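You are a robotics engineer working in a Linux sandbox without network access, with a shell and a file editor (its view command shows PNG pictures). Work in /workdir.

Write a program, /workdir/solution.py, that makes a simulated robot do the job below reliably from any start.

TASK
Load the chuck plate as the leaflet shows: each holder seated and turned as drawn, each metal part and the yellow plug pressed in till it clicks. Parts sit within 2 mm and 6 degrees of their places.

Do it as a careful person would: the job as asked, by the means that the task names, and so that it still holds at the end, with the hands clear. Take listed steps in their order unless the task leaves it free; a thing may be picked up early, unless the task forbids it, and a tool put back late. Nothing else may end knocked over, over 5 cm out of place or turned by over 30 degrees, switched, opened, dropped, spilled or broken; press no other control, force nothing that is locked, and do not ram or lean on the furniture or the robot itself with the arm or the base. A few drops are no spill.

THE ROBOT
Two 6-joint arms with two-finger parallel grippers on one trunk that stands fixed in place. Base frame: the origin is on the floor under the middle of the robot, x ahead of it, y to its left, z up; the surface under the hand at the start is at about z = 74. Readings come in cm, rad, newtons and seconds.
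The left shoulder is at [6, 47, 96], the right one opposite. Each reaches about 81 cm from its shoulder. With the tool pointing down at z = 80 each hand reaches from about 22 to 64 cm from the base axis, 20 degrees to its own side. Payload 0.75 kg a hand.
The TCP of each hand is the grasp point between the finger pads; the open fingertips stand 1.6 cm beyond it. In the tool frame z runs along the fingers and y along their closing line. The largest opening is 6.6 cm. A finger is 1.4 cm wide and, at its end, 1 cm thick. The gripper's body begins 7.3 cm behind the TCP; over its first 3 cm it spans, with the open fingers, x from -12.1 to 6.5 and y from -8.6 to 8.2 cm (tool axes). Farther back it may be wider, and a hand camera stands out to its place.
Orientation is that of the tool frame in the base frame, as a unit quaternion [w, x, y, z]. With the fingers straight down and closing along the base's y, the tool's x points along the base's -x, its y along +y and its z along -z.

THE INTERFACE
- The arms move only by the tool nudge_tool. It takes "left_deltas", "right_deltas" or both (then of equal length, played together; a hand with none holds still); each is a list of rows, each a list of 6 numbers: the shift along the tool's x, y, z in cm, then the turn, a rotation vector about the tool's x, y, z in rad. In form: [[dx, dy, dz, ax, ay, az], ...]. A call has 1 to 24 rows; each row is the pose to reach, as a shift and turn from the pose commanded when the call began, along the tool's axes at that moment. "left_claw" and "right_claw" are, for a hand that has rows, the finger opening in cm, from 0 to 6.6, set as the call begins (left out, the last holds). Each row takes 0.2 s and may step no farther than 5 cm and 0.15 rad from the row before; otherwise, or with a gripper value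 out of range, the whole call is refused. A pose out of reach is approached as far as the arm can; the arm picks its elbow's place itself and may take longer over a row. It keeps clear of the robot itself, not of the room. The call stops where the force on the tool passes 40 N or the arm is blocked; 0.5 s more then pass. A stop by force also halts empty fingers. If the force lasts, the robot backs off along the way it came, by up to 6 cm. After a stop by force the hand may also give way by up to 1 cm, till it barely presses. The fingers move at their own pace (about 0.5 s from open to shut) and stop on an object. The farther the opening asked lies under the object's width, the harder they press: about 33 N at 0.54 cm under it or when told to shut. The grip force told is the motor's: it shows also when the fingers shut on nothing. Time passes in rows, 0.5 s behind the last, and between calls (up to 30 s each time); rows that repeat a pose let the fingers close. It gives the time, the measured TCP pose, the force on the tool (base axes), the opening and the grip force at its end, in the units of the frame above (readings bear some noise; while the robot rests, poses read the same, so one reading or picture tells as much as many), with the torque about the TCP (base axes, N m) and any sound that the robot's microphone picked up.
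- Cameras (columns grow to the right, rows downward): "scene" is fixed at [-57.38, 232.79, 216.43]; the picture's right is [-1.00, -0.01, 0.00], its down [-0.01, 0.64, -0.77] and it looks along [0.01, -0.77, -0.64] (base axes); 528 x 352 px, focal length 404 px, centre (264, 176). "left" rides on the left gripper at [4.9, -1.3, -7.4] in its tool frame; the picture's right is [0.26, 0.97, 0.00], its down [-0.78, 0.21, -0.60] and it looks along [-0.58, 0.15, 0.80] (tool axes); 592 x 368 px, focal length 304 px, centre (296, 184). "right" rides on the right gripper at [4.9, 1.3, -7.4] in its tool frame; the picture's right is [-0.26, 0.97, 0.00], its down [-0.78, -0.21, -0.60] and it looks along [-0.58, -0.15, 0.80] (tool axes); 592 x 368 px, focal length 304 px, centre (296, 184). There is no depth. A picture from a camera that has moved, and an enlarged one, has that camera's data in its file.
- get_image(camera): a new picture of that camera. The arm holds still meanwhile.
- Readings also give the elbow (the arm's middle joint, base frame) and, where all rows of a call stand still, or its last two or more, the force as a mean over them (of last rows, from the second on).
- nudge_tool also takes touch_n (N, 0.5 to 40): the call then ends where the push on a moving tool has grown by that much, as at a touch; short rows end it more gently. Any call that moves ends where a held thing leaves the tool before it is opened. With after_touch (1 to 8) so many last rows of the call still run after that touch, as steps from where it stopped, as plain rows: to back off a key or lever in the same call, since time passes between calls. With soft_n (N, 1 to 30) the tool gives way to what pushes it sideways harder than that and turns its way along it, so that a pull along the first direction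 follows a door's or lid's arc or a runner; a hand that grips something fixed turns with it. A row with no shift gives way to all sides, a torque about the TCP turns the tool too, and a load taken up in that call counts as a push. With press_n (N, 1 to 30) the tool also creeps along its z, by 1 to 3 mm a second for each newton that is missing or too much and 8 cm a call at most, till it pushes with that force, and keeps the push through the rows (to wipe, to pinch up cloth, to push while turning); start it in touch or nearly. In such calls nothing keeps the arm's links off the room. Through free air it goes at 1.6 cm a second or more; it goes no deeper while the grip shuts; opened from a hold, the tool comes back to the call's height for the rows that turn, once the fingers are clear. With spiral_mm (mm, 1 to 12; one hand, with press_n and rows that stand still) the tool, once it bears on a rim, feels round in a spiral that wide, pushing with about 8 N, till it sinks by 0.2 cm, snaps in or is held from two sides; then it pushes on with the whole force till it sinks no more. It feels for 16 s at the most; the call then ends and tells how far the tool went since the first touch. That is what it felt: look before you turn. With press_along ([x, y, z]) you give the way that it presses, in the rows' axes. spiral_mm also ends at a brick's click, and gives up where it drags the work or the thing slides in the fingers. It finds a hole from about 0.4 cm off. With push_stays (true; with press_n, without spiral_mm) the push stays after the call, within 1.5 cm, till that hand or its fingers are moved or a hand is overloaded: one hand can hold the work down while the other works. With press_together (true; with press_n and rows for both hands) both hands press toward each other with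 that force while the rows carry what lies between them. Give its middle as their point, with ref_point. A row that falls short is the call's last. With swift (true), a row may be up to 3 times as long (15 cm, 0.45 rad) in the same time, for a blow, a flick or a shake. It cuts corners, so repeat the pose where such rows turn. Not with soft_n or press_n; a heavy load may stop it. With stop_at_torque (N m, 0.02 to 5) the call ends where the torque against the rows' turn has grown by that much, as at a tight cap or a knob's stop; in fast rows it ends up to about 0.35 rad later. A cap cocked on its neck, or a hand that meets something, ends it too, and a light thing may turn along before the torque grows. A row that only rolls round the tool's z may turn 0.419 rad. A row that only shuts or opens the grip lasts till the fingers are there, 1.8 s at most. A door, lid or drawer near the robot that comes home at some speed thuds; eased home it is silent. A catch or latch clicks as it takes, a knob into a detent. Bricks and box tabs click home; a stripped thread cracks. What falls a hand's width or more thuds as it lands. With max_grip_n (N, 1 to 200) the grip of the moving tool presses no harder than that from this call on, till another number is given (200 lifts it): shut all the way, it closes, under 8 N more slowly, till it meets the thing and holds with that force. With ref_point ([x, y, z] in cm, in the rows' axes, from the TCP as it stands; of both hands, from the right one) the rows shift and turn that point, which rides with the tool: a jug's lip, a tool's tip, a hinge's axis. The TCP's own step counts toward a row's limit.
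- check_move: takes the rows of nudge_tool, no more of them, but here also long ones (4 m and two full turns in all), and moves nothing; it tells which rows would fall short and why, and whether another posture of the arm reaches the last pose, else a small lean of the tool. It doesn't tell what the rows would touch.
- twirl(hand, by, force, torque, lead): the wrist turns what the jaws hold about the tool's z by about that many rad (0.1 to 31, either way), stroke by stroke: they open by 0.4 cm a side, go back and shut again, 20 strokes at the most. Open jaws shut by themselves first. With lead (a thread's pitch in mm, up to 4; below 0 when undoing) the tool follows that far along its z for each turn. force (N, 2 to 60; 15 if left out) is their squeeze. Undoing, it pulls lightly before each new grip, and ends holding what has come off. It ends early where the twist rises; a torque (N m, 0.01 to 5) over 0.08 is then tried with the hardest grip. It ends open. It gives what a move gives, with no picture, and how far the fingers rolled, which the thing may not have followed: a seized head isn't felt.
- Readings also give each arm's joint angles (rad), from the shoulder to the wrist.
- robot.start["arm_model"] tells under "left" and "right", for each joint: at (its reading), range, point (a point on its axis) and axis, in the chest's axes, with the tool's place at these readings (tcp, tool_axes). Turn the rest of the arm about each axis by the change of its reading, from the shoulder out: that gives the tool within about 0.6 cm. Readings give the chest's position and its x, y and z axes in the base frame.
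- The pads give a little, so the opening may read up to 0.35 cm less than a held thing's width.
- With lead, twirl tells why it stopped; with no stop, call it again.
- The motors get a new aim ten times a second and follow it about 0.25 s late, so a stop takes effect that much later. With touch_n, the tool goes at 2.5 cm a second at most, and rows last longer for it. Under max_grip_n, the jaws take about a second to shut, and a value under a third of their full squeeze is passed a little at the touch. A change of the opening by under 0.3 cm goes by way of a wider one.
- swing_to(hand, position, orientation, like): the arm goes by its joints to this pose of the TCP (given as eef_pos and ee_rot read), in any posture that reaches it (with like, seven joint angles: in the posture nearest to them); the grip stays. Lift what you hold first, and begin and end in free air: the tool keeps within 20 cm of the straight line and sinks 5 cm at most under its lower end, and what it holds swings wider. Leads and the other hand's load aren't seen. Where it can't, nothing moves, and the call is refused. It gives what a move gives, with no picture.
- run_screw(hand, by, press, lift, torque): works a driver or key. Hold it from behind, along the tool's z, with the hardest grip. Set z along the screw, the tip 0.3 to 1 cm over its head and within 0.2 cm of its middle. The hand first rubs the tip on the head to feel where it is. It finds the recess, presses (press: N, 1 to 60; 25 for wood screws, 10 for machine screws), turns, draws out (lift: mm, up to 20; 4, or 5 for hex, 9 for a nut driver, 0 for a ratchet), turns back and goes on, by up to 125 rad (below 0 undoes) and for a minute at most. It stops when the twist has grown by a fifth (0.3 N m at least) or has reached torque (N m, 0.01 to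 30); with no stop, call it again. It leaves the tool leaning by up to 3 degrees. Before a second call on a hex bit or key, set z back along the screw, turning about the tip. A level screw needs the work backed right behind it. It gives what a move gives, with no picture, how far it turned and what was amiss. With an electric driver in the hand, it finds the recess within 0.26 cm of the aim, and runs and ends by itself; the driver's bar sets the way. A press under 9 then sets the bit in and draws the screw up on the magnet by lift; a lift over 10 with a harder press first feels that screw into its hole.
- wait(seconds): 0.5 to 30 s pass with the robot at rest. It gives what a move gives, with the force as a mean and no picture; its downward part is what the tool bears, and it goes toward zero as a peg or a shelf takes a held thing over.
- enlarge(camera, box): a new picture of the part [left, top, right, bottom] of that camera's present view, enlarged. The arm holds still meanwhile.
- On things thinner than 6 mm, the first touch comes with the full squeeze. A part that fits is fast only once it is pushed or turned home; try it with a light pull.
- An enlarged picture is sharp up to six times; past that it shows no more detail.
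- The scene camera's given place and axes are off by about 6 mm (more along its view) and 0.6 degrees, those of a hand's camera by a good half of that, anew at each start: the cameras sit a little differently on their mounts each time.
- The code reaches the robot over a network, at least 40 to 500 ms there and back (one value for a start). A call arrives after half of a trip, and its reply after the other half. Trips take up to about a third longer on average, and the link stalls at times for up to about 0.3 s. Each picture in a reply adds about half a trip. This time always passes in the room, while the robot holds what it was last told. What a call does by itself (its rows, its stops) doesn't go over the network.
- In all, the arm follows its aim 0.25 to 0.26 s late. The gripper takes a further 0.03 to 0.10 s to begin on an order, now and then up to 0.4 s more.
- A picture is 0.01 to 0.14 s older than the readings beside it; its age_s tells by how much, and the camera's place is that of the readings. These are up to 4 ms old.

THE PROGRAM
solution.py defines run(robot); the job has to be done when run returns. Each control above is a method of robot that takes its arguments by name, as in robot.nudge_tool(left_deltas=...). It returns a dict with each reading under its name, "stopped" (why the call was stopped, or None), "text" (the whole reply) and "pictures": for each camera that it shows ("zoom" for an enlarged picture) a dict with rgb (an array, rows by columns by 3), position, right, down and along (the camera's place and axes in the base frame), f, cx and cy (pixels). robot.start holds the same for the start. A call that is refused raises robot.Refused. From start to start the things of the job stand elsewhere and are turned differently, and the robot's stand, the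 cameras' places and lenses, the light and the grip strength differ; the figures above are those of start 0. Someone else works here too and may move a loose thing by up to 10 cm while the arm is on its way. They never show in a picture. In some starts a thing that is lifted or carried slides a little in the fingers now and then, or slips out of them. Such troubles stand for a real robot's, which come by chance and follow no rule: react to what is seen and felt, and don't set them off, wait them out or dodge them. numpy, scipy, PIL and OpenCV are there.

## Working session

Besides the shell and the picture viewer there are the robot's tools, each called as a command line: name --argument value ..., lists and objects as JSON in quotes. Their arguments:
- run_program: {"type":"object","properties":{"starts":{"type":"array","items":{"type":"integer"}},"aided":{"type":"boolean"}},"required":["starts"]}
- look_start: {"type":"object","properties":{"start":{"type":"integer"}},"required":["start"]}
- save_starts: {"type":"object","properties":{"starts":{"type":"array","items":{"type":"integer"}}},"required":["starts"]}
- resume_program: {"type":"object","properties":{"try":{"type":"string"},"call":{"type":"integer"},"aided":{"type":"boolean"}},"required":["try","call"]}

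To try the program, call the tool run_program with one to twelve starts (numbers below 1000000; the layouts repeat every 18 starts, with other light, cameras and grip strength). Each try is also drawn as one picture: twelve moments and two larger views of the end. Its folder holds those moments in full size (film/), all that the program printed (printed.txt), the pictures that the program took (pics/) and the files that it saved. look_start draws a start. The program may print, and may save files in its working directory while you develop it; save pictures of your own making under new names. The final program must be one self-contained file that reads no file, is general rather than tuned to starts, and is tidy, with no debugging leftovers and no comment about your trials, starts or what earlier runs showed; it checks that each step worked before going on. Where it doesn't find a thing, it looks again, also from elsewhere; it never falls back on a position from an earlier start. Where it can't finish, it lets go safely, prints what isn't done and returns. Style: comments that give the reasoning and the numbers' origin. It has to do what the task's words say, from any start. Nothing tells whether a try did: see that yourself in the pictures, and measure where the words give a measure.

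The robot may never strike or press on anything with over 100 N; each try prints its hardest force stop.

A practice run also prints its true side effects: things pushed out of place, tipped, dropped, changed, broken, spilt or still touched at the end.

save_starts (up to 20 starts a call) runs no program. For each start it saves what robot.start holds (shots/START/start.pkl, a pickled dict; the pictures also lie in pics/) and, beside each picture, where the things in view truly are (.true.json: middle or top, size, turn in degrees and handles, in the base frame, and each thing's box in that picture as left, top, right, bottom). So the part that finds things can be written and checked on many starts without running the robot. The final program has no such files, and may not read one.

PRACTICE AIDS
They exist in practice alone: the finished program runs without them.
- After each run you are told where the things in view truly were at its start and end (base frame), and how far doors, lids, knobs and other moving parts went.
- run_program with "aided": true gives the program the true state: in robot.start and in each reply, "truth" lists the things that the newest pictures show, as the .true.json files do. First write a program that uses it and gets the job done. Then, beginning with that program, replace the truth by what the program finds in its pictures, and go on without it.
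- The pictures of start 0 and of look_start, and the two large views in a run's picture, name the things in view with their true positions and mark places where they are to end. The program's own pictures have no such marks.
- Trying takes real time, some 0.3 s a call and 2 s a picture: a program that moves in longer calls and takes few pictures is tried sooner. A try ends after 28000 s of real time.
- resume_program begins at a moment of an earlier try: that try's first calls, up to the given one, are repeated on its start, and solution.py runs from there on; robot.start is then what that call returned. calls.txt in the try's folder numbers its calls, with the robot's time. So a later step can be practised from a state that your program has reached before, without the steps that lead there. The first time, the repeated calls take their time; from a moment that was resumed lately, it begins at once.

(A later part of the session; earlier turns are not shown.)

```bash
cd /workdir && cat src/a_geom.py src/c_arm.py
```

```text
"""Loads the chuck plate as its leaflet shows.

The leaflet's steps: a holder into each of chucks 1, 2 and 4, that in chuck 2 across the others;
the slit block, the comb and the punch into these holders; the yellow plug into chuck 3.

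The arms' readings are degrees off, while the parts have about a millimetre of play.  So the board
with the plate serves as the yardstick: in each picture of a hand's camera its edges tell where
the camera truly is, and a model of the arm's errors carries that over to the next moves.  The
loose things are found by their edges too, on the table as well as in the fingers.

The work goes in rounds: plan one thing's way from how all things now lie, look, grip, look, carry,
line up by sight, lower by feel, press till it clicks, let go, look.  A step that fails ends its
round, and the next one begins from what is then seen.
"""
import collections
import contextlib
import functools
import itertools

import cv2
import numpy as np
from scipy.sparse.csgraph import dijkstra
from scipy.spatial import ConvexHull
from scipy.spatial.distance import cdist
from scipy.spatial.transform import Rotation

# ----------------------------------------------------------------------------------------------
# Poses.  A pose is a 4 x 4 matrix, or a stack of them; lengths are in cm and angles in rad.
# ----------------------------------------------------------------------------------------------

EX, EY, EZ = np.eye(3)
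DEG = np.pi / 180


def norm(v):
    return np.linalg.norm(v, axis=-1)


def unit(v):
    return v / np.maximum(norm(v), 1e-9)[..., None]


def turn(vector):
    vector = np.array(vector, float)
    return Rotation.from_rotvec(vector.reshape(-1, 3)).as_matrix().reshape(vector.shape + (3,))


def about(axis, angle):
    """Rodrigues' formula, for one axis and any number of angles."""
    cross, angle = np.cross(np.eye(3), axis), np.asarray(angle)[..., None, None]
    return np.eye(3) + np.sin(angle) * cross + (1 - np.cos(angle)) * (cross @ cross)


def turn_of(matrix):
    return Rotation.from_matrix(matrix.reshape(-1, 3, 3)).as_rotvec().reshape(matrix.shape[:-1])


def pose(place=(0, 0, 0), axes=np.eye(3)):
    T = np.zeros(np.broadcast_shapes(np.shape(place)[:-1], axes.shape[:-2]) + (4, 4))
    T[..., :3, :3], T[..., :3, 3], T[..., 3, 3] = axes, place, 1
    return T


def inverse(T):
    return np.linalg.inv(T)


def carry(T, points):
    """Points of a frame as they lie in the outer one: one set for each pose of a stack."""
    return points @ np.swapaxes(T[..., :3, :3], -1, -2) + (
        T[..., None, :3, 3] if np.ndim(points) > 1 else T[..., :3, 3])


def stepped(T, step):
    """T shifted by step[:3] and turned about its own origin by step[3:], in the outer axes."""
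    return pose(T[..., :3, 3] + step[..., :3], turn(step[..., 3:]) @ T[..., :3, :3])


def step_between(A, B):
    """The step for which stepped(A, step) is B."""
    return np.concatenate([B[..., :3, 3] - A[..., :3, 3],
                           turn_of(B[..., :3, :3] @ np.swapaxes(A[..., :3, :3], -1, -2))], -1)


def raised(T, height):
    return pose(np.multiply.outer(height, EZ)) @ T


def drawn_back(T, length):
    """A tool's pose, drawn back along its fingers."""
    return T @ pose(np.multiply.outer(length, -EZ))


def doubt(shift, degrees, axes=np.eye(3)):
    """The covariance of a step, from its standard deviations along and about the given axes."""
    scale = np.kron(np.eye(2), axes) * np.r_[np.broadcast_to(shift, 3),
                                             np.broadcast_to(degrees, 3) * DEG]
    return scale @ scale.T


def grid(*spans):
    return np.array(list(itertools.product(*spans)), float)


def yaws(span=360, step=15):
    return about(EZ, np.arange(0, span, step) * DEG)


# ----------------------------------------------------------------------------------------------
# The arms.  Link lengths and joint ranges are those of robot.start["arm_model"]; the third of
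# its seven joints is fixed and left out.  The wrist is kept bent one way, so that each pose has
# one posture and no move passes the straight wrist, where the forearm would spin.
# ----------------------------------------------------------------------------------------------

UPPER_ARM, FOREARM, HAND = np.array([5.96, 0, 30.0]), 30.0, 19.97
JOINT_AXES = np.array([EZ, EY, EY, EZ, EY, EZ])
# The ranges less a margin for the commands' lead, with elbow and wrist never quite stretched.
JOINTS_LOW = np.array([-2.0, -1.6, 0.42, -2.4, 0.17, -2.95])
JOINTS_HIGH = np.array([2.0, 1.18, 2.7, 2.4, 2.08, 2.95])
OPEN, SQUEEZE = 6.6, 0.8    # the fingers press their hardest from 0.54 cm under a thing's width
BOARD_HEIGHT = 75.0         # the task's table height of 74, and the board's thickness


class Stuck(Exception):
    """A step could not be done as planned."""


class Stopped(Stuck):
    """A move ended before its last row."""


@contextlib.contextmanager
def reported(kind=Stuck):
    """Trouble of this kind ends the block and is printed, but goes no further."""
    try:
        yield
    except kind as trouble:
        print(trouble)


def links(q):
    """The frames of the six joints and of the tool, in the shoulder's frame."""
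    frames, T = [], pose()
    for k, reach in enumerate((0 * EZ, 0 * EZ, UPPER_ARM, 0 * EZ, FOREARM * EZ, 0 * EZ)):
        T = T @ pose(reach, about(JOINT_AXES[k], q[..., k]))
        frames.append(T)
    return frames + [T @ pose(HAND * EZ)]


def joints_for(T):
    """The joint angles that put the tool at T in the shoulder's frame; NaN beyond its reach."""
    wrist = T[..., :3, 3] - HAND * T[..., :3, 2]
    upper, kink = norm(UPPER_ARM), np.arctan2(UPPER_ARM[0], UPPER_ARM[2])
    bend = (norm(wrist) ** 2 - upper ** 2 - FOREARM ** 2) / (2 * upper * FOREARM)
    elbow = np.arccos(np.clip(bend, -1, 1))
    swing = np.arctan2(wrist[..., 1], wrist[..., 0])
    lean = (np.arctan2(norm(wrist[..., :2]), wrist[..., 2])
            - np.arctan2(FOREARM * np.sin(elbow), upper + FOREARM * np.cos(elbow)))
    M = about(EY, -lean - elbow) @ about(EZ, -swing) @ T[..., :3, :3]
    q = np.stack([swing, lean - kink, elbow + kink, np.arctan2(M[..., 1, 2], M[..., 0, 2]),
                  np.arccos(np.clip(M[..., 2, 2], -1, 1)),
                  np.arctan2(M[..., 2, 1], -M[..., 2, 0])], -1)
    return np.where(np.abs(bend)[..., None] <= 1, q, np.nan)


def jacobians(q):
    """How the elbow, the wrist and the pads move, in m for each rad of each joint."""
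    frames = links(q)
    axes = np.stack([T[..., :3, :3] @ axis for T, axis in zip(frames, JOINT_AXES)], -2)
    origins = np.stack([T[..., :3, 3] for T in frames[:6]], -2)
    return [np.cross(axes, T[..., None, :3, 3] - origins) * (np.arange(6) < joints)[:, None] / 100
            for T, joints in ((frames[2], 2), (frames[4], 3), (drawn_back(frames[6], -PAD), 6))]


def levers(q):
    """The lever, in units of 50 cm, with which the hand's weight bears on each joint."""
    _, wrist, pads = jacobians(q)
    return -(0.43 * wrist + 0.57 * pads)[..., 2] / 0.5


def moments(q, force):
    """The moments on the joints, in N m, of the arm's own weight and of a force at the pads.

    The arm weighs like 8 N at the elbow, 8 N at the wrist and 3.5 N at the pads.
    """
    elbow, wrist, pads = jacobians(q)
    return -(7.9 * elbow + 7.9 * wrist + 3.5 * pads)[..., 2], (pads @ force[..., None])[..., 0]


# Measured from how far the readings trail the commands.  The motors make up for only a part of
# the arm's own weight, and the shoulder's gear has so much friction under load that it cannot
# lift against more than STALL, though it holds and lowers much more.
STIFFNESS = np.array([260, 260, 230, 50, 42, 50])               # N m / rad
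UNBALANCED = np.array([0, 0.72, 0.53, 0.55, 0.3, 0])            # share of the own weight
FRICTION = np.array([0.15, 0.3, 0.3, 0.14, 0.18, 0.16]) * DEG
FRICTION_SHARE = np.array([0, 0.36, 0.1, 0.05, 0.05, 0])        # of the moment on the joint
STALL = 11.5                                                    # N m


def burden(q, weight):
    """The moment on the shoulder, as a share of what it can lift."""
    return sum(moments(q, np.multiply.outer(weight, -EZ)))[..., 1] / STALL


def trail(q, force, ways):
    """How far each joint trails its command; `ways` tells, from -1 to 1, which way it moves."""
    own, outer = moments(q, force)
    band = FRICTION + FRICTION_SHARE * np.abs(own + outer) / STIFFNESS
    return ways * band - (UNBALANCED * own + outer) / STIFFNESS


# The gripper in the tool's frame, as the task gives it and as the other hand's camera shows it.
# A finger's y counts from its pad.
FINGER = [np.vstack([box((-0.4, 0.7), (0, 0.3), (1.65, 1.65)), box((-0.8, 0.9), (0, 1), (0.6, 0.6)),
                     box((-2.1, 1.7), (0.4, 2.5), (-3, -3))]),
          np.vstack([box((-2.1, 1.7), (0.4, 2.5), (-3, -3)), box(2.8, (0.6, 2.6), (-4.4, -4.4)),
                     box(2.2, (0.6, 2.6), (-7.3, -7.3))])]
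PALM = [box(3.0, 8.6, (-10.0, -7.3)), box((-12.1, -4), 2.8, (-14.0, -9.0)),
        box((3, 6.5), 2.6, (-9.6, -6.9)), box((-4.5, 3), 3.5, (-22.0, -10.0))]
FINGER_SOLIDS, PALM_SOLIDS = Solids(FINGER), Solids(PALM)
FOREARM_SOLIDS = Solids([box(3.5, 4.0, (-3.0, FOREARM + 3))])
FINGER_SKIN, FOREARM_SKIN = skin(FINGER, 0.7), skin(FOREARM_SOLIDS.corners, 4.0)
# The palm's front comes close over the tops of tall parts, so its points lie closer together.
PALM_SKIN = np.vstack([[point for point in skin(PALM, 0.85) if point[2] > -9.7],
                       [point for point in skin(PALM, 1.8) if point[2] <= -9.7]])


def finger_frames(opening):
    """The second finger is the first one's mirror image."""
    return [np.diag([1.0, side, 1, 1]) @ pose(EY * opening / 2) for side in (1, -1)]


def read_pose(reply, side):
    w, x, y, z = reply[side + '_ee_rot']
    return pose(reply[side + '_eef_pos'], Rotation.from_quat([x, y, z, w]).as_matrix())


def camera_pose(picture):
    axes = np.c_[picture['right'], picture['down'], picture['along']]
    return pose(picture['position'], Rotation.from_matrix(axes).as_matrix())


class Arm:
    """One arm, and what has been learnt about where its readings are wrong.

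    The tool truly lies millimetres and degrees from where it is read.  Each picture of the board
    tells where the camera truly is, and a Kalman filter puts that down to five causes, six
    numbers each: the shoulder's place against the board, an offset of each joint, its sag under
    the hand's weight, its play (which is forgotten as the joint moves on), and the camera's seat.
    """

    SHOULDER, OFFSET, SAG, PLAY, SEAT = (slice(6 * k, 6 * k + 6) for k in range(5))
    PLAY_SIZE = 0.15 * DEG

    def __init__(self, robot, side):
        start = robot.start
        self.robot, self.side = robot, side
        self.shoulder = pose(np.add(start['chest position'], start['arm_model'][side]['point'][1]))
        self.seat = inverse(read_pose(start, side)) @ camera_pose(start['pictures'][side])
        self.guess = pose(-BOARD_HEIGHT * EZ)       # of the base frame's pose in the board's
        self.load, self.held = None, None           # the thing held, and its pose before the camera
        self.gripped = OPEN                         # the width of what was gripped last
        self.taught = False
        self.strength = 0.96                        # the burden that it is trusted to lift
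        self.errors = np.zeros(30)
        # The task gives the errors' sizes: 2 to 6 degrees at the tool, 3.5 mm and 0.35 degrees at
        # the camera's seat.  Shoulder and elbow move the tool by millimetres, so they err less.
        self.spread = np.diag(np.r_[2, 2, 0.3, np.array([0.15, 0.15, 3, 1, 1, 1, 2, 2, 3]) * DEG,
                                    np.array([0, 1, 1, 3, 3, 0]) * DEG + 1e-4, [self.PLAY_SIZE] * 6,
                                    [0.3] * 3, [0.3 * DEG] * 3] ** 2)
        self.q = None
        self.note(start)
        self.rebase()

    def note(self, reply):
        self.opening = reply[self.side + '_gripper_width']
        q = joints_for(inverse(self.shoulder) @ read_pose(reply, self.side))
        if self.q is not None:
            self.forget_play(np.exp(-np.abs(q - self.q) / 0.3))
        self.q = q

    def rebase(self):
        """At the start and after a stop, the command is known only to lie near the reading."""
        self.wanted, self.push, self.command_doubt = self.q, np.zeros(3), 25.0
        self.command = links(self.q + 0.5 * trail(self.q, -self.weight * EZ, 0))[6]

    @property
    def weight(self):
        return self.load.kind.weight if self.load else 0.0

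    def forget_play(self, kept):
        keep = np.ones(30)
        keep[self.PLAY] = kept
        self.errors = keep * self.errors
        self.spread *= np.outer(keep, keep)
        self.spread += np.diag(1 - keep ** 2) * self.PLAY_SIZE ** 2

    def mount(self, errors=None):
        """The shoulder's frame in the board's."""
        errors = self.errors if errors is None else errors
        return stepped(self.guess @ self.shoulder, errors[..., self.SHOULDER])

    @property
    def base(self):
        return self.mount() @ inverse(self.shoulder)

    def joint_errors(self, q, errors):
        return errors[..., self.OFFSET] + errors[..., self.PLAY] + errors[..., self.SAG] * levers(q)

    @property
    def posture(self):
        """The true joint angles.  All planning is done in these."""
        return self.q + self.joint_errors(self.q, self.errors)

    @property
    def aim(self):
        """The posture that the arm was last told to take."""
        return self.wanted + self.joint_errors(self.wanted, self.errors)

    @property
    def tool(self):
        return self.tool_at(self.posture)

    @property
    def eye(self):
        """The camera's pose in the tool's frame."""
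        return stepped(self.seat, self.errors[self.SEAT])

    @property
    def in_hand(self):
        return self.eye @ self.held

    def tool_at(self, posture):
        return self.mount() @ links(posture)[6]

    def posture_for(self, T):
        return joints_for(inverse(self.mount()) @ T)

    def leeway(self, postures):
        """How far, in rad, each posture is from the nearest limit; below 0 if it cannot be had."""
        read = postures - self.errors[self.OFFSET]
        return np.nan_to_num(np.minimum(read - JOINTS_LOW, JOINTS_HIGH - read).min(-1), nan=-1)

    def camera_model(self):
        """The camera's pose, and how it changes with each of the errors."""
        errors = self.errors + np.vstack([np.zeros(30), 1e-4 * np.eye(30)])
        cameras = (self.mount(errors) @ links(self.q + self.joint_errors(self.q, errors))[6]
                   @ stepped(self.seat, errors[:, self.SEAT]))
        return cameras[0], step_between(cameras[0], cameras[1:]).T / 1e-4

    def camera(self):
        """Where the camera is expected, and the covariance of that."""
        camera, slope = self.camera_model()
        return camera, slope @ self.spread @ slope.T

    def learn(self, camera, covariance):
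        before, self.taught = self.errors, True
        for _ in range(3):                  # degrees of error are too much for one linear step
            expected, slope = self.camera_model()
            gain = self.spread @ slope.T @ inverse(slope @ self.spread @ slope.T + covariance)
            self.errors = before + gain @ (step_between(expected, camera)
                                           + slope @ (self.errors - before))
        self.spread = self.spread - gain @ slope @ self.spread
        self.spread = (self.spread + self.spread.T) / 2

    def fingers(self):
        return [(FINGER_SOLIDS, self.tool @ frame) for frame in finger_frames(self.opening)]

    def parts(self, posture=None):
        """The solids of the hand and the forearm, each with its pose."""
        frames = [self.mount() @ T for T in links(self.posture if posture is None else posture)]
        return [(PALM_SOLIDS, frames[6]), (FOREARM_SOLIDS, frames[2])] + [
            (FINGER_SOLIDS, frames[6] @ frame) for frame in finger_frames(self.opening)]

    def skin(self, postures, opening):
        """Points on the fingers, and on the rest of the arm, for each of the postures."""
        frames = [self.mount() @ T for T in links(postures)]
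        fingers = np.vstack([carry(frame, FINGER_SKIN) for frame in finger_frames(opening)])
        return carry(frames[6], fingers), np.concatenate(
            [carry(frames[6], PALM_SKIN), carry(frames[2], FOREARM_SKIN)], -2)

    def nudge(self, postures, rest=0, claw=None, push=None):
        """Passes through the postures, one a row, and stands for `rest` rows at the end.

        Each command leads its joint by the sag and the friction to be expected, and by what it
        takes to exert `push` (in N; given, even as zero, whenever the hand may touch something).
        Rows count from the last command, so that is kept track of; and after a free move, what
        the joints trail by beyond expectation corrects it.
        """
        wanted = postures - self.joint_errors(postures, self.errors)
        ways = [np.zeros(6)]
        for step in np.diff(np.vstack([self.q, wanted]), axis=0):
            ways.append(np.clip(ways[-1] + step / (0.08 * DEG), -1, 1))
        # The push changes gradually over the rows.
        before, self.push = self.push, np.zeros(3) if push is None else push
        pushes = np.linspace(before, self.push, len(wanted) + 1)[1:]
        force = -self.weight * EZ - pushes @ self.mount()[:3, :3]
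        trails = trail(wanted, force, np.array(ways[1:]))
        rows = step_between(pose(), inverse(self.command) @ links(wanted + trails)[6])
        # A change of the lead can make the first step longer than a row may be.
        first = int(max(norm(rows[0, :3]) / 4.5, norm(rows[0, 3:]) / 0.14)) + 1
        rows = np.vstack([np.outer(np.arange(1, first) / first, rows[0]), rows, *rows[[-1] * rest]])
        order = {self.side + '_deltas': rows[:24].round(5).tolist()}
        if claw is not None:
            order[self.side + '_claw'] = float(claw)
        try:
            reply = self.robot.nudge_tool(**order)
        except self.robot.Refused as refusal:
            raise Stuck(f'the {self.side} arm refused a move: {refusal}') from None
        self.note(reply)
        self.wanted, self.command = wanted[-1], self.command @ stepped(pose(), rows[:24][-1])
        surprise = step_between(self.command, links(self.q + trails[-1])[6])
        if reply['stopped']:
            self.rebase()
        elif push is None and norm(surprise[:3]) < 1.5 + self.command_doubt / 10:
            gain = self.command_doubt / (self.command_doubt + 1)
            self.command, self.command_doubt = stepped(self.command, gain * surprise), gain + 0.15
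        elif push is None:                  # one large surprise may be a touch, but not a series
            self.command_doubt += 15
        return reply
```

```bash
cd /workdir && cat src/d_vision.py && cat dev/log.py dev/fb.py dev/rp.py
```

```text
# ----------------------------------------------------------------------------------------------
# Seeing.  The metal things mirror the table and the board, so their colours tell little, but
# their edges are sharp.  A search tries many poses against maps of edges; a fit then draws the
# best ones onto the edges to a fraction of a pixel.
# ----------------------------------------------------------------------------------------------

DIRECTIONS = 12             # edges are sorted by direction, in steps of 15 degrees
MAP_UNIT = 120              # a search holds dozens of maps, so they are kept as bytes
RANDOM = np.random.default_rng(0)


class Picture:
    def __init__(self, data):
        self.rgb, self.focal = data['rgb'], data['f']
        self.centre = np.array([data['cx'], data['cy']]) - 0.5      # pixel 0 spans 0 to 1
        self.size = np.array(self.rgb.shape[1::-1])

    def tone(self):
        """The root of the colours, in which an edge in the shade is as strong as a lit one."""
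        return cv2.GaussianBlur(np.sqrt(self.rgb.astype(np.float32) / 255), (0, 0), 0.7)

    def project(self, seen):
        return self.focal * seen[..., :2] / np.maximum(seen[..., 2:], 0.5) + self.centre

    def holds(self, pixels, margin=4):
        return ((pixels > margin) & (pixels < self.size - 1 - margin)).all(-1)


def across_edges(seen, tangents):
    """The normals in the picture of edges given in the camera's frame, scaled by foreshortening."""
    along = tangents[..., :2] - seen[..., :2] * tangents[..., 2:] / np.maximum(seen[..., 2:], 0.5)
    return along[..., ::-1] * [-1, 1]


def direction_of(normals):
    return np.round(np.arctan2(normals[..., 1], normals[..., 0]) / np.pi * DIRECTIONS
                    ).astype(int) % DIRECTIONS


def first_met(eye, points, screens, swell=-0.03):
    """As Solids.entry, for a list of solids with their poses."""
    share = np.ones(len(points))
    for solids, T in screens:
        back = inverse(T)
        share = np.minimum(share, solids.entry(carry(back, eye), carry(back, points), swell))
    return share


def screens_of(bodies):
    return [(body.shape.solids, body.pose) for body in bodies]


class Shot:
    """The pictures that a hand's camera took from one pose: the whole view, then enlargements."""

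    def __init__(self, arm, picture, other_arm):
        self.pictures = [Picture(picture)]
        self.pose, self.covariance = arm.camera()
        # The own fingers ride with the camera, so they are kept in its frame.
        self.fingers = [(solids, inverse(self.pose) @ T) for solids, T in arm.fingers()]
        self.others = other_arm.parts()

    def sees(self, points, screens):
        """Which points nothing hides.  The robot's parts are taken 1.5 mm larger for safety."""
        robot = [(solids, self.pose @ T) for solids, T in self.fingers] + self.others
        eye = self.pose[:3, 3]
        return np.minimum(first_met(eye, points, robot, 0.15), first_met(eye, points, screens)) >= 1

    def covers(self, points, screens, margin=4):
        """Which points lie in the whole view, with nothing in front of them."""
        seen, whole = carry(inverse(self.pose), points), self.pictures[0]
        covered = (seen[:, 2] > 2) & whole.holds(whole.project(seen), margin)
        covered[covered] = self.sees(points[covered], screens)
        return covered

    def edges(self, body, screens):
        """The numbers of the body's edge points that are in sight in the whole view."""
        some = body.shape.showing(carry(inverse(body.pose), self.pose[:3, 3]))
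        return some[self.covers(carry(body.pose, body.shape.points[some]), screens)]

    def edge_map(self, tolerance):
        """For each direction and pixel, how much an edge there speaks for a pose.

        A clear edge within the tolerance counts about 0.7.  The mean of the surroundings is taken
        off, so that print and clutter count no more than a blank, or what the fingers hide.
        """
        picture = self.pictures[0]
        tone = picture.tone()
        gx, gy = (cv2.Sobel(tone, -1, *order) / 8 for order in ((1, 0), (0, 1)))
        xx, yy, xy = (gx * gx).sum(2), (gy * gy).sum(2), (gx * gy).sum(2)
        strength, angle = np.sqrt(xx + yy), np.arctan2(2 * xy, xx - yy) / 2
        # The grain sets the median, and an edge is to stand well above it.
        strength = strength ** 2 / (strength ** 2 + (0.006 + 2 * np.median(strength)) ** 2)
        hidden = np.zeros(tone.shape[:2], np.uint8)
        for solids, T in self.fingers:
            for corners in solids.corners:
                outline = picture.project(carry(T, corners)).astype(np.int32)
                cv2.fillConvexPoly(hidden, cv2.convexHull(outline), 1)
        free = 1 - cv2.dilate(hidden, np.ones((15, 15), np.uint8))
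        free[[0, -1]] = free[:, [0, -1]] = 0
        reach = cv2.getStructuringElement(cv2.MORPH_ELLIPSE, (2 * tolerance - 1,) * 2)
        layers = np.zeros((DIRECTIONS, *free.shape), np.int8)
        for k, layer in enumerate(layers):
            match = free * strength * cv2.pow(np.cos(angle - k * np.pi / DIRECTIONS), 20)
            match = cv2.GaussianBlur(cv2.dilate(match, reach), (0, 0), 0.5 * tolerance)
            match -= cv2.blur(match, (12 * tolerance + 9,) * 2)
            layer[:] = np.rint(MAP_UNIT * free * match)
        return layers

    def evidence(self, edge_map, points, tangents, shifts):
        """The map's value at each edge point, for each shift of the points: (..., shifts)."""
        picture, back = self.pictures[0], inverse(self.pose)
        seen = carry(back, points).astype(np.float32)
        layer = direction_of(across_edges(seen, tangents @ back[:3, :3].T))
        shifts = (shifts @ back[:3, :3].T).astype(np.float32)
        scale = picture.focal / np.maximum(seen[..., 2:] + shifts[:, 2], 0.5)
        column, row = (np.clip((seen[..., k, None] + shifts[:, k]) * scale
                               + np.float32(picture.centre[k] + 0.5), 0, picture.size[k] - 1
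                               ).astype(np.int32) for k in (0, 1))
        width, height = picture.size
        row += (layer * height).astype(np.int32)[..., None]
        return edge_map.take(row * int(width) + column) * np.float32(1 / MAP_UNIT)


def nearest_edges(tone, pixels, normals, reach):
    """How far along each normal the picture's edge lies, and how clear it is (0 to 1)."""
    steps = np.arange(-reach - 1, reach + 1.01, 0.5)
    profile = 0
    for aside in (-1.2, 0, 1.2):                     # three parallel lines even out the grain
        at = pixels + aside * normals[:, ::-1] * [-1, 1]
        at = (at[:, None] + steps[:, None] * normals[:, None]).astype(np.float32)
        profile = profile + cv2.remap(tone, at, None, cv2.INTER_LINEAR,
                                      borderMode=cv2.BORDER_REPLICATE) / 3
    slope = norm(profile[:, 2:] - profile[:, :-2])
    left, middle, right, steps = slope[:, :-2], slope[:, 1:-1], slope[:, 2:], steps[2:-2]
    merit = ((middle >= right) & (middle > left)) * np.minimum(middle, 0.06) * np.exp(
        -(steps / reach) ** 2)
    best = np.arange(len(pixels)), merit.argmax(1)
    peak = 0.25 * (left - right)[best] / np.minimum((left - 2 * middle + right)[best], -1e-6)
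    clear = np.clip((middle[best] - 0.006) / 0.03, 0, 1) * (merit[best] > 0)
    return steps[best[1]] + np.clip(peak, -0.25, 0.25), clear


def fit(shots, bodies, free, screens, reaches=(5, 4, 3, 2, 2, 1.5)):
    """Draws the bodies' edges onto those of the shots, by least squares.

    `free` gives the prior covariance of each shot or body that may move.  Each of these gets
    `covariance` (afterwards) and `measured` (by the pictures alone).  Each body gets `seen`, the
    length of its edges in sight over all shots, and `found`, how much of that lies on an edge.
    """
    slots = {item: slice(6 * k, 6 * k + 6) for k, item in enumerate(free)}
    priors = {item: item.pose for item in free}
    tones = {picture: picture.tone() for shot in shots for picture in shot.pictures}
    for count, reach in enumerate(reaches):
        if count in (0, len(reaches) // 2):
            sight = {(shot, body): shot.edges(body, screens + screens_of(
                [other for other in bodies if other is not body]))
                for shot in shots for body in bodies}
        normal, pull = np.zeros((6 * len(free),) * 2), np.zeros(6 * len(free))
        for body in bodies:
            body.seen = body.found = 1e-6
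        for (shot, body), some in sight.items():
            relative = inverse(shot.pose) @ body.pose
            for picture in shot.pictures[::-1]:      # each point counts in its largest picture
                seen = carry(relative, body.shape.points[some])
                shown = picture.holds(picture.project(seen))
                used, seen, some = some[shown], seen[shown], some[~shown]
                if not len(used):
                    continue
                normals = across_edges(seen, body.shape.tangents[used] @ relative[:3, :3].T)
                lengths, normals = body.shape.lengths[used] * norm(normals), unit(normals)
                pixels_per_cm = picture.focal / seen[:, 2]
                # Roundings and small errors of the shapes take up more pixels in a close view.
                blur = np.sqrt(1 + (np.median(pixels_per_cm) / 30) ** 2)
                offsets, clear = nearest_edges(tones[picture], picture.project(seen), normals,
                                               reach * blur)
                body.seen += lengths.sum()
                body.found += (lengths * np.minimum(2 * clear, 1))[np.abs(offsets) < blur].sum()
                # About eight pixels of an edge make one measurement that is good to half a pixel.
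                weights = (clear * np.minimum(lengths * pixels_per_cm / 8, 1) / (0.5 * blur) ** 2
                           / (1 + (offsets / (0.3 * reach * blur)) ** 2))
                slopes = pixels_per_cm[:, None] * np.c_[
                    normals, -(normals * seen[:, :2]).sum(1) / seen[:, 2]] @ shot.pose[:3, :3].T
                points, rows = carry(shot.pose, seen), np.zeros((len(used), len(pull)))
                for item, sign in ((body, 1), (shot, -1)):
                    if item in free:
                        rows[:, slots[item]] = sign * np.c_[
                            slopes, np.cross(points - item.pose[:3, 3], slopes)]
                normal += rows.T @ (rows * weights[:, None])
                pull += rows.T @ (weights * offsets)
        for item, slot in slots.items():
            item.measured = inverse(normal[slot, slot] + 1e-4 * np.eye(6))
            normal[slot, slot] += inverse(free[item])
            pull[slot] += inverse(free[item]) @ step_between(item.pose, priors[item])
        covariance = inverse(normal)
        for item, slot in slots.items():
            item.pose = stepped(item.pose, (covariance @ pull)[slot])
            item.covariance = covariance[slot, slot]


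def home_in(merit, start, covariance, count=1500):
    """The best pose near `start`, by sampling ever more narrowly round the best samples so far."""
    steps = RANDOM.multivariate_normal(np.zeros(6), covariance, count)
    information = inverse(covariance)
    for shrink, tolerance in ((0.3, 5), (0.2, 5), (0.12, 3), (0.08, 3), (0.04, 2), (0.02, 2)):
        merits = merit(stepped(start, steps), tolerance)
        # Among poses that do about equally well, the one nearer to the start is preferred.
        merits -= 0.01 * np.abs(merits).max() * ((steps @ information) * steps).sum(1) / 2
        best = steps[np.argsort(-merits)[:count // 60]]
        steps = best[RANDOM.integers(len(best), size=count)] + RANDOM.multivariate_normal(
            np.zeros(6), shrink ** 2 * covariance + 0.2 * np.cov(best.T), count)
        steps[:len(best)] = best
    return stepped(start, best[0])




import pickle, time, os
LOG=[]; FLOG=open('trace.txt','w',buffering=1); ST=dict(site=None,shot=None)
np.set_printoptions(precision=2,suppress=True,linewidth=200)
def fmt(a):
    if isinstance(a,np.ndarray) and a.shape==(6,): return '[%.2f %.2f %.2f|%.1f %.1f %.1f]'%(*a[:3],*(a[3:]/DEG))
    if isinstance(a,(float,np.floating)): return '%.2f'%a
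    return str(a)
def NOTE(*a): print('#%d'%len(LOG),*map(fmt,a),file=FLOG)
class Tap:
    """wraps the robot, logging everything"""
    def __init__(s,robot,start=None): s.r=robot; s.start=start or robot.start; s.Refused=robot.Refused
    def __getattr__(s,name):
        f=getattr(s.r,name)
        def g(**k):
            r=f(**k); LOG.append(name); s.last=r
            if name=='nudge_tool':
                other=[l for l in r['text'].split('\n') if not l.startswith(('left_','right_','chest','clock','left joints','right joints','stops so far'))]
                if other: NOTE('  TEXT',' '.join(other)[:400])
            return r
        return g
def SAW(tag,shot,bodies):
    for n,p in enumerate(shot.pictures):
        im=np.ascontiguousarray((255*(p.rgb[:,:,::-1]/255.)**0.8).astype(np.uint8)); keep=shot.fingers; shot.fingers=keep[:2]
        for b,c in zip(bodies,itertools.cycle([(0,0,255),(0,255,0),(255,0,255),(255,255,0),(0,255,255),(255,128,0)])):
            some=shot.edges(b,screens_of([o for o in bodies if o is not b]))
            for u,v in p.project(carry(inverse(shot.pose)@b.pose,b.shape.points[some])):
                if 0<=u<im.shape[1]-1 and 0<=v<im.shape[0]-1: im[int(v+.5),int(u+.5)]=c
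        shot.fingers=keep; cv2.imwrite('v%03d_%s%d.jpg'%(len(LOG),tag,n),cv2.rotate(im,cv2.ROTATE_180),[cv2.IMWRITE_JPEG_QUALITY,92])
def descr(p):
    th=p.thing; at=th.pose; out=[]
    for a,G,w,use,to,last in p.legs:
        l=[np.arccos(-(T@G)[2,2])/DEG for T in (at,to)]; q=[a.posture_for(T@G) for T in (at,to)]; b=[burden(x,th.kind.weight*(use!=DRAG)) for x in q]; at=to
        mk='' if use==REGULAR else ' %s%s'%(['','MK','DRAG','HELD'][int(use)],drawn_back(G,-PAD)[:3,3].round(1))
        out.append('%s%.1f%s %.0f>%.0f b%.2f>%.2f e%.2f>%.2f@%.0f,%.0f%s'%(a.side[0],w,mk,*l,*b,q[0][2],q[1][2],*to[:2,3],'' if last else 'U' if to[2,2]>.9 else 'L'))
    return '%s %.1f [%s]'%(th.kind.name[-4:],p.cost,'; '.join(out))
def PLANNED(p): NOTE('PLAN',descr(p))
def CHECKPOINT(job):
    NOTE('CHECKPOINT','cpu %.0f'%time.process_time()); cell=job.cell; ix=lambda b:None if b is None else cell.things.index(b); G=GOALS
    pickle.dump(dict(start=cell.robot.start,calls=len(LOG),arms=[({k:v for k,v in a.__dict__.items() if k not in('robot','load')},ix(a.load)) for a in cell.arms],leaflet=cell.leaflet and cell.leaflet.pose,things=[(b.kind.name,b.pose) for b in cell.things],reached=[G.index(k) for k in job.reached],banned=[(cell.arms.index(a),T) for a,T in job.banned]),open(f'cp_{len(LOG)}.pkl','wb'))
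def restore(robot,path):
    D=pickle.load(open(path,'rb')); job=Job(Tap(robot,D['start'])); cell=job.cell; KN={k.name:k for k in KINDS}; LOG.extend([None]*D['calls'])
    cell.things=[Body(KN[n].shape,p,KN[n]) for n,p in D['things']]; cell.leaflet=Body(leaflet_shape(),D['leaflet']); cell.surveyed=True
    for a,(d,l) in zip(cell.arms,D['arms']): a.__dict__.update(d); a.load=None if l is None else cell.things[l]
    job.reached={GOALS[k] for k in D['reached']}; job.banned=[(cell.arms[k],T) for k,T in D.get('banned',[])]; job.note_fitted()
    return job
def wrap(cls,name):
    def deco(w):
        f=getattr(cls,name); setattr(cls,name,lambda *a,**k:w(f,*a,**k))
    return deco
@wrap(Arm,'nudge')
def _(f,arm,postures,rest=0,claw=None,push=None):
    r=f(arm,postures,rest,claw,push)
    NOTE('   mv',arm.side[0],len(postures),'t%.0f'%r['clock'],'q',arm.q[[1,2,4]],'off',step_between(arm.tool_at(arm.aim),arm.tool),'F',(about(EZ,-arm.q[0])@r[arm.side+'_contact_force']).round(0),'b%.2f'%burden(arm.q,arm.weight),'w',arm.opening,'' if push is None else push)
    return r
@wrap(Job,'carry_to')
def _(f,job,arm,*a,**k):
    f(job,arm,*a,**k)
    if 'push' in k: NOTE('sink','%.0f'%-k['push'][2],step_between(ST['site'],arm.tool@arm.in_hand))
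@wrap(Job,'place')
def _(f,job,arm,leg):
    ST['site']=leg.site; th=arm.load; r=f(job,arm,leg); NOTE('placed',r,step_between(leg.site,th.pose)); return r
@wrap(Job,'line_up')
def _(f,job,arm,leg,h):
    f(job,arm,leg,h); tip=pose(-arm.load.kind.foot*EZ); NOTE('hover err',step_between(raised(leg.site,h)@tip,arm.load.pose@tip))
@wrap(Job,'lower')
def _(f,job,arm,tool):
    f(job,arm,tool); NOTE('laid',(arm.tool-tool)[2,3])
@wrap(Job,'release')
def _(f,job,arm,th):
    f(job,arm,th); NOTE('RESTS',th.pose[:3,3],th.pose[2,:3])
@wrap(Job,'sight')
def _(f,job,arm,th):
    try: return f(job,arm,th)
    finally: SAW('sight',ST['shot'],job.cell.standing())
@wrap(Job,'carry_out')
def _(f,job,plan):
    PLANNED(plan); f(job,plan); CHECKPOINT(job)
@wrap(Job,'take_stock')
def _(f,job,*a):
    f(job,*a); NOTE('STOCK',[(b.kind.name[-4:],*b.pose[:3,3].round(1).tolist(),round(float(b.pose[2,2]),2)) for b in job.loose()],'missing',[k.name for k in job.missing()]); CHECKPOINT(job)
@wrap(Plan,'__init__')
def _(f,p,*a,**k):
    f(p,*a,**k)
    if p.carrier: PLANNED(p)
@wrap(Cell,'look')
def _(f,cell,arm,*a):
    s=ST['shot']=f(cell,arm,*a)
    if arm.load: SAW('load',s,[arm.load]+cell.standing())
    return s
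@wrap(Cell,'route')
def _(f,cell,arm,goal):
    r=f(cell,arm,goal); NOTE('route',arm.side,len(r)); return r
@wrap(Cell,'register')
def _(f,cell,arm,shot,**k):
    e=shot.pose; r=f(cell,arm,shot,**k); b=cell.board
    NOTE('reg' if r else 'UNREG',arm.side,getattr(b,'found',0)/getattr(b,'seen',1),getattr(b,'seen',0.),step_between(e,shot.pose)); return r
@wrap(Cell,'refit')
def _(f,cell,b,*a,**k):
    e=b.pose; r=f(cell,b,*a,**k); NOTE('refit',b.kind.name,r,b.found/b.seen,b.seen,step_between(e,b.pose)); return r
_print=print
def print(*a,**k):
    _print(*a,**k)
    if 'file' not in k: _print('#%d PRINT'%len(LOG),*a,file=FLOG)
RESUME=None
_run=run
def run(robot):
    try:
        if not RESUME: return _run(Tap(robot))
        job=restore(robot,RESUME); job.cell.find_board=lambda:None; ts=job.take_stock
        job.take_stock=lambda shots=():None if shots else ts()
        job.work(); job.finish()
    finally:
        import resource; NOTE('END cpu %.0f'%time.process_time(),'MB',resource.getrusage(resource.RUSAGE_SELF).ru_maxrss//1024)
_slit_marks=slit_marks
def slit_marks(shot,at,screens):
    r=_slit_marks(shot,at,screens); ST.setdefault('marks',{})[shot]=r; return r
@wrap(Job,'tell_ends')
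def _(f,job,block,shots):
    ST['marks']={}; n=len(LOG); z=block.pose[2,2]; f(job,block,shots); NOTE('SLITS',sum(ST['marks'].values())*1e4,'calls',len(LOG)-n,'z %.1f>%.1f'%(z,block.pose[2,2]))
# shares of the true board pose and its aliases in the first pictures of runs
exec(open('dev/prod.py').read())
import json,types
for run in sys.argv[1:]:
    n=int(run.split('start')[-1]); start=pickle.load(open(f'shots/{n%18}/start.pkl','rb'))
    fs=[f for f in sorted(glob.glob(run+'/pics/*_left.json')) if '/000_' not in f]
    if not fs: continue
    f=fs[0]; d=json.load(open(f)); d['rgb']=cv2.imread(f[:-5]+'.png')[:,:,::-1].copy()
    def fresh():
        cell=Cell(types.SimpleNamespace(start=start)); arm=cell.arms[0]
        T=camera_pose(d)@inverse(arm.seat); x,y,z,w=Rotation.from_matrix(T[:3,:3]).as_quat()
        arm.note({'left_gripper_width':6.6,'left_eef_pos':T[:3,3],'left_ee_rot':[w,x,y,z]}); cell.arms[1].q=PARKED
        return cell,arm
    cell,arm=fresh(); shape=cell.board.shape; shot=Shot(arm,d,cell.other(arm)); base=arm.guess
    some=shape.showing(np.array([-3.0,0,45])); some=RANDOM.choice(some,200,p=shape.lengths[some]/shape.lengths[some].sum())
    shifts=grid(range(25,56),range(-35,36),[0]); guesses,edge_map=[],shot.edge_map(5)
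    for axes in about(EZ,np.arange(0,360,3)*DEG):
        merits=shot.evidence(edge_map,shape.points[some]@axes.T,shape.tangents[some]@axes.T,shifts).mean(0)
        guesses.append((merits.max(),pose(shifts[merits.argmax()],axes)))
    guesses.sort(key=lambda p:-p[0]); out=[]
    for g in [guesses[0][1]@pose(EY*k) for k in (0,9,-9)]:
        cell,arm=fresh(); arm.guess=inverse(g)@base; shot.pose,shot.covariance=arm.camera(); shot.others=[]; e=shot.pose
        ok=cell.register(arm,shot,least=150); out.append('%s%.2f y%.0f d%.1f'%('*' if ok else ' ',cell.board.found/cell.board.seen,inverse(arm.base)[1,3],norm((shot.pose-e)[:3,3])))
    print(run[5:],' '.join('%.2f@%d,%d'%(m,*g[:2,3]) for m,g in guesses[:3]),'|',' |'.join(out),flush=True)
# replay the survey of a run from its saved pictures: rp.py RUNDIR COUNT [seed]
exec(open('dev/prod.py').read())
import json,types
def replay(run,count,seed=0,quiet=False):
    global RANDOM
    RANDOM=np.random.default_rng(seed)
    n=run.split('start')[-1]; start=pickle.load(open(f'shots/{n}/start.pkl','rb'))
    robot=types.SimpleNamespace(start=start); job=Job(robot); cell=job.cell
    fs=[f for f in sorted(glob.glob(run+'/pics/*.json')) if '/000_' not in f and ('left' in f[-12:] or 'right' in f[-12:])][:count]
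    shots=[]
    for k,f in enumerate(fs):
        d=json.load(open(f)); d['rgb']=cv2.imread(f[:-5]+'.png')[:,:,::-1].copy(); arm=cell.arms['right' in f[-12:]]
        T=camera_pose(d)@inverse(arm.seat); x,y,z,w=Rotation.from_matrix(T[:3,:3]).as_quat()
        arm.note({arm.side+'_gripper_width':6.6,arm.side+'_eef_pos':T[:3,3],arm.side+'_ee_rot':[w,x,y,z]})
        cell.other(arm).q=PARKED
        cell.shoot=lambda arm:Shot(arm,d,cell.other(arm)); cell.travel=lambda *a,**k:None
        if k==0: s=cell.find_board(); ok=True; e=s.pose
        else:
            s=cell.shoot(arm); e=s.pose; ok=cell.register(arm,s)
        b=cell.board; st=step_between(e,s.pose); s.ok=ok; s.name=f.split('/')[-1][:-5]
        if not quiet: print(s.name,ok,'%.2f %.0f'%(b.found/b.seen,b.seen),st[:3].round(2),(st[3:]/DEG).round(1),'base',inverse(arm.base)[:3,3].round(1),'off',(arm.errors[arm.OFFSET]/DEG).round(1))
        shots.append(s)
    return job,shots
if __name__=='__main__' and 'rp.py' in sys.argv[0]:
    job,shots=replay(sys.argv[1],int(sys.argv[2]),int(sys.argv[3]) if len(sys.argv)>3 else 0); cell=job.cell
    t=time.time(); cell.leaflet=Search(shots,cell.standing()).leaflet(leaflet_shape()); print('leaflet',cell.leaflet and cell.leaflet.pose[:3,3])
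    F=Search(shots,cell.standing()).things(job.missing(),grid(np.arange(*FIELD_X),np.arange(*FIELD_Y),[0])); cell.things+=F
    for b in F: print(b.kind.name,b.pose[:3,3].round(1),b.pose[2,2].round(2),'m %.2f r %.2f'%(b.merit,b.found/b.seen))
    print(time.time()-t); cell.surveyed=True; p=job.next_plan(); print(p and p.cost)
```

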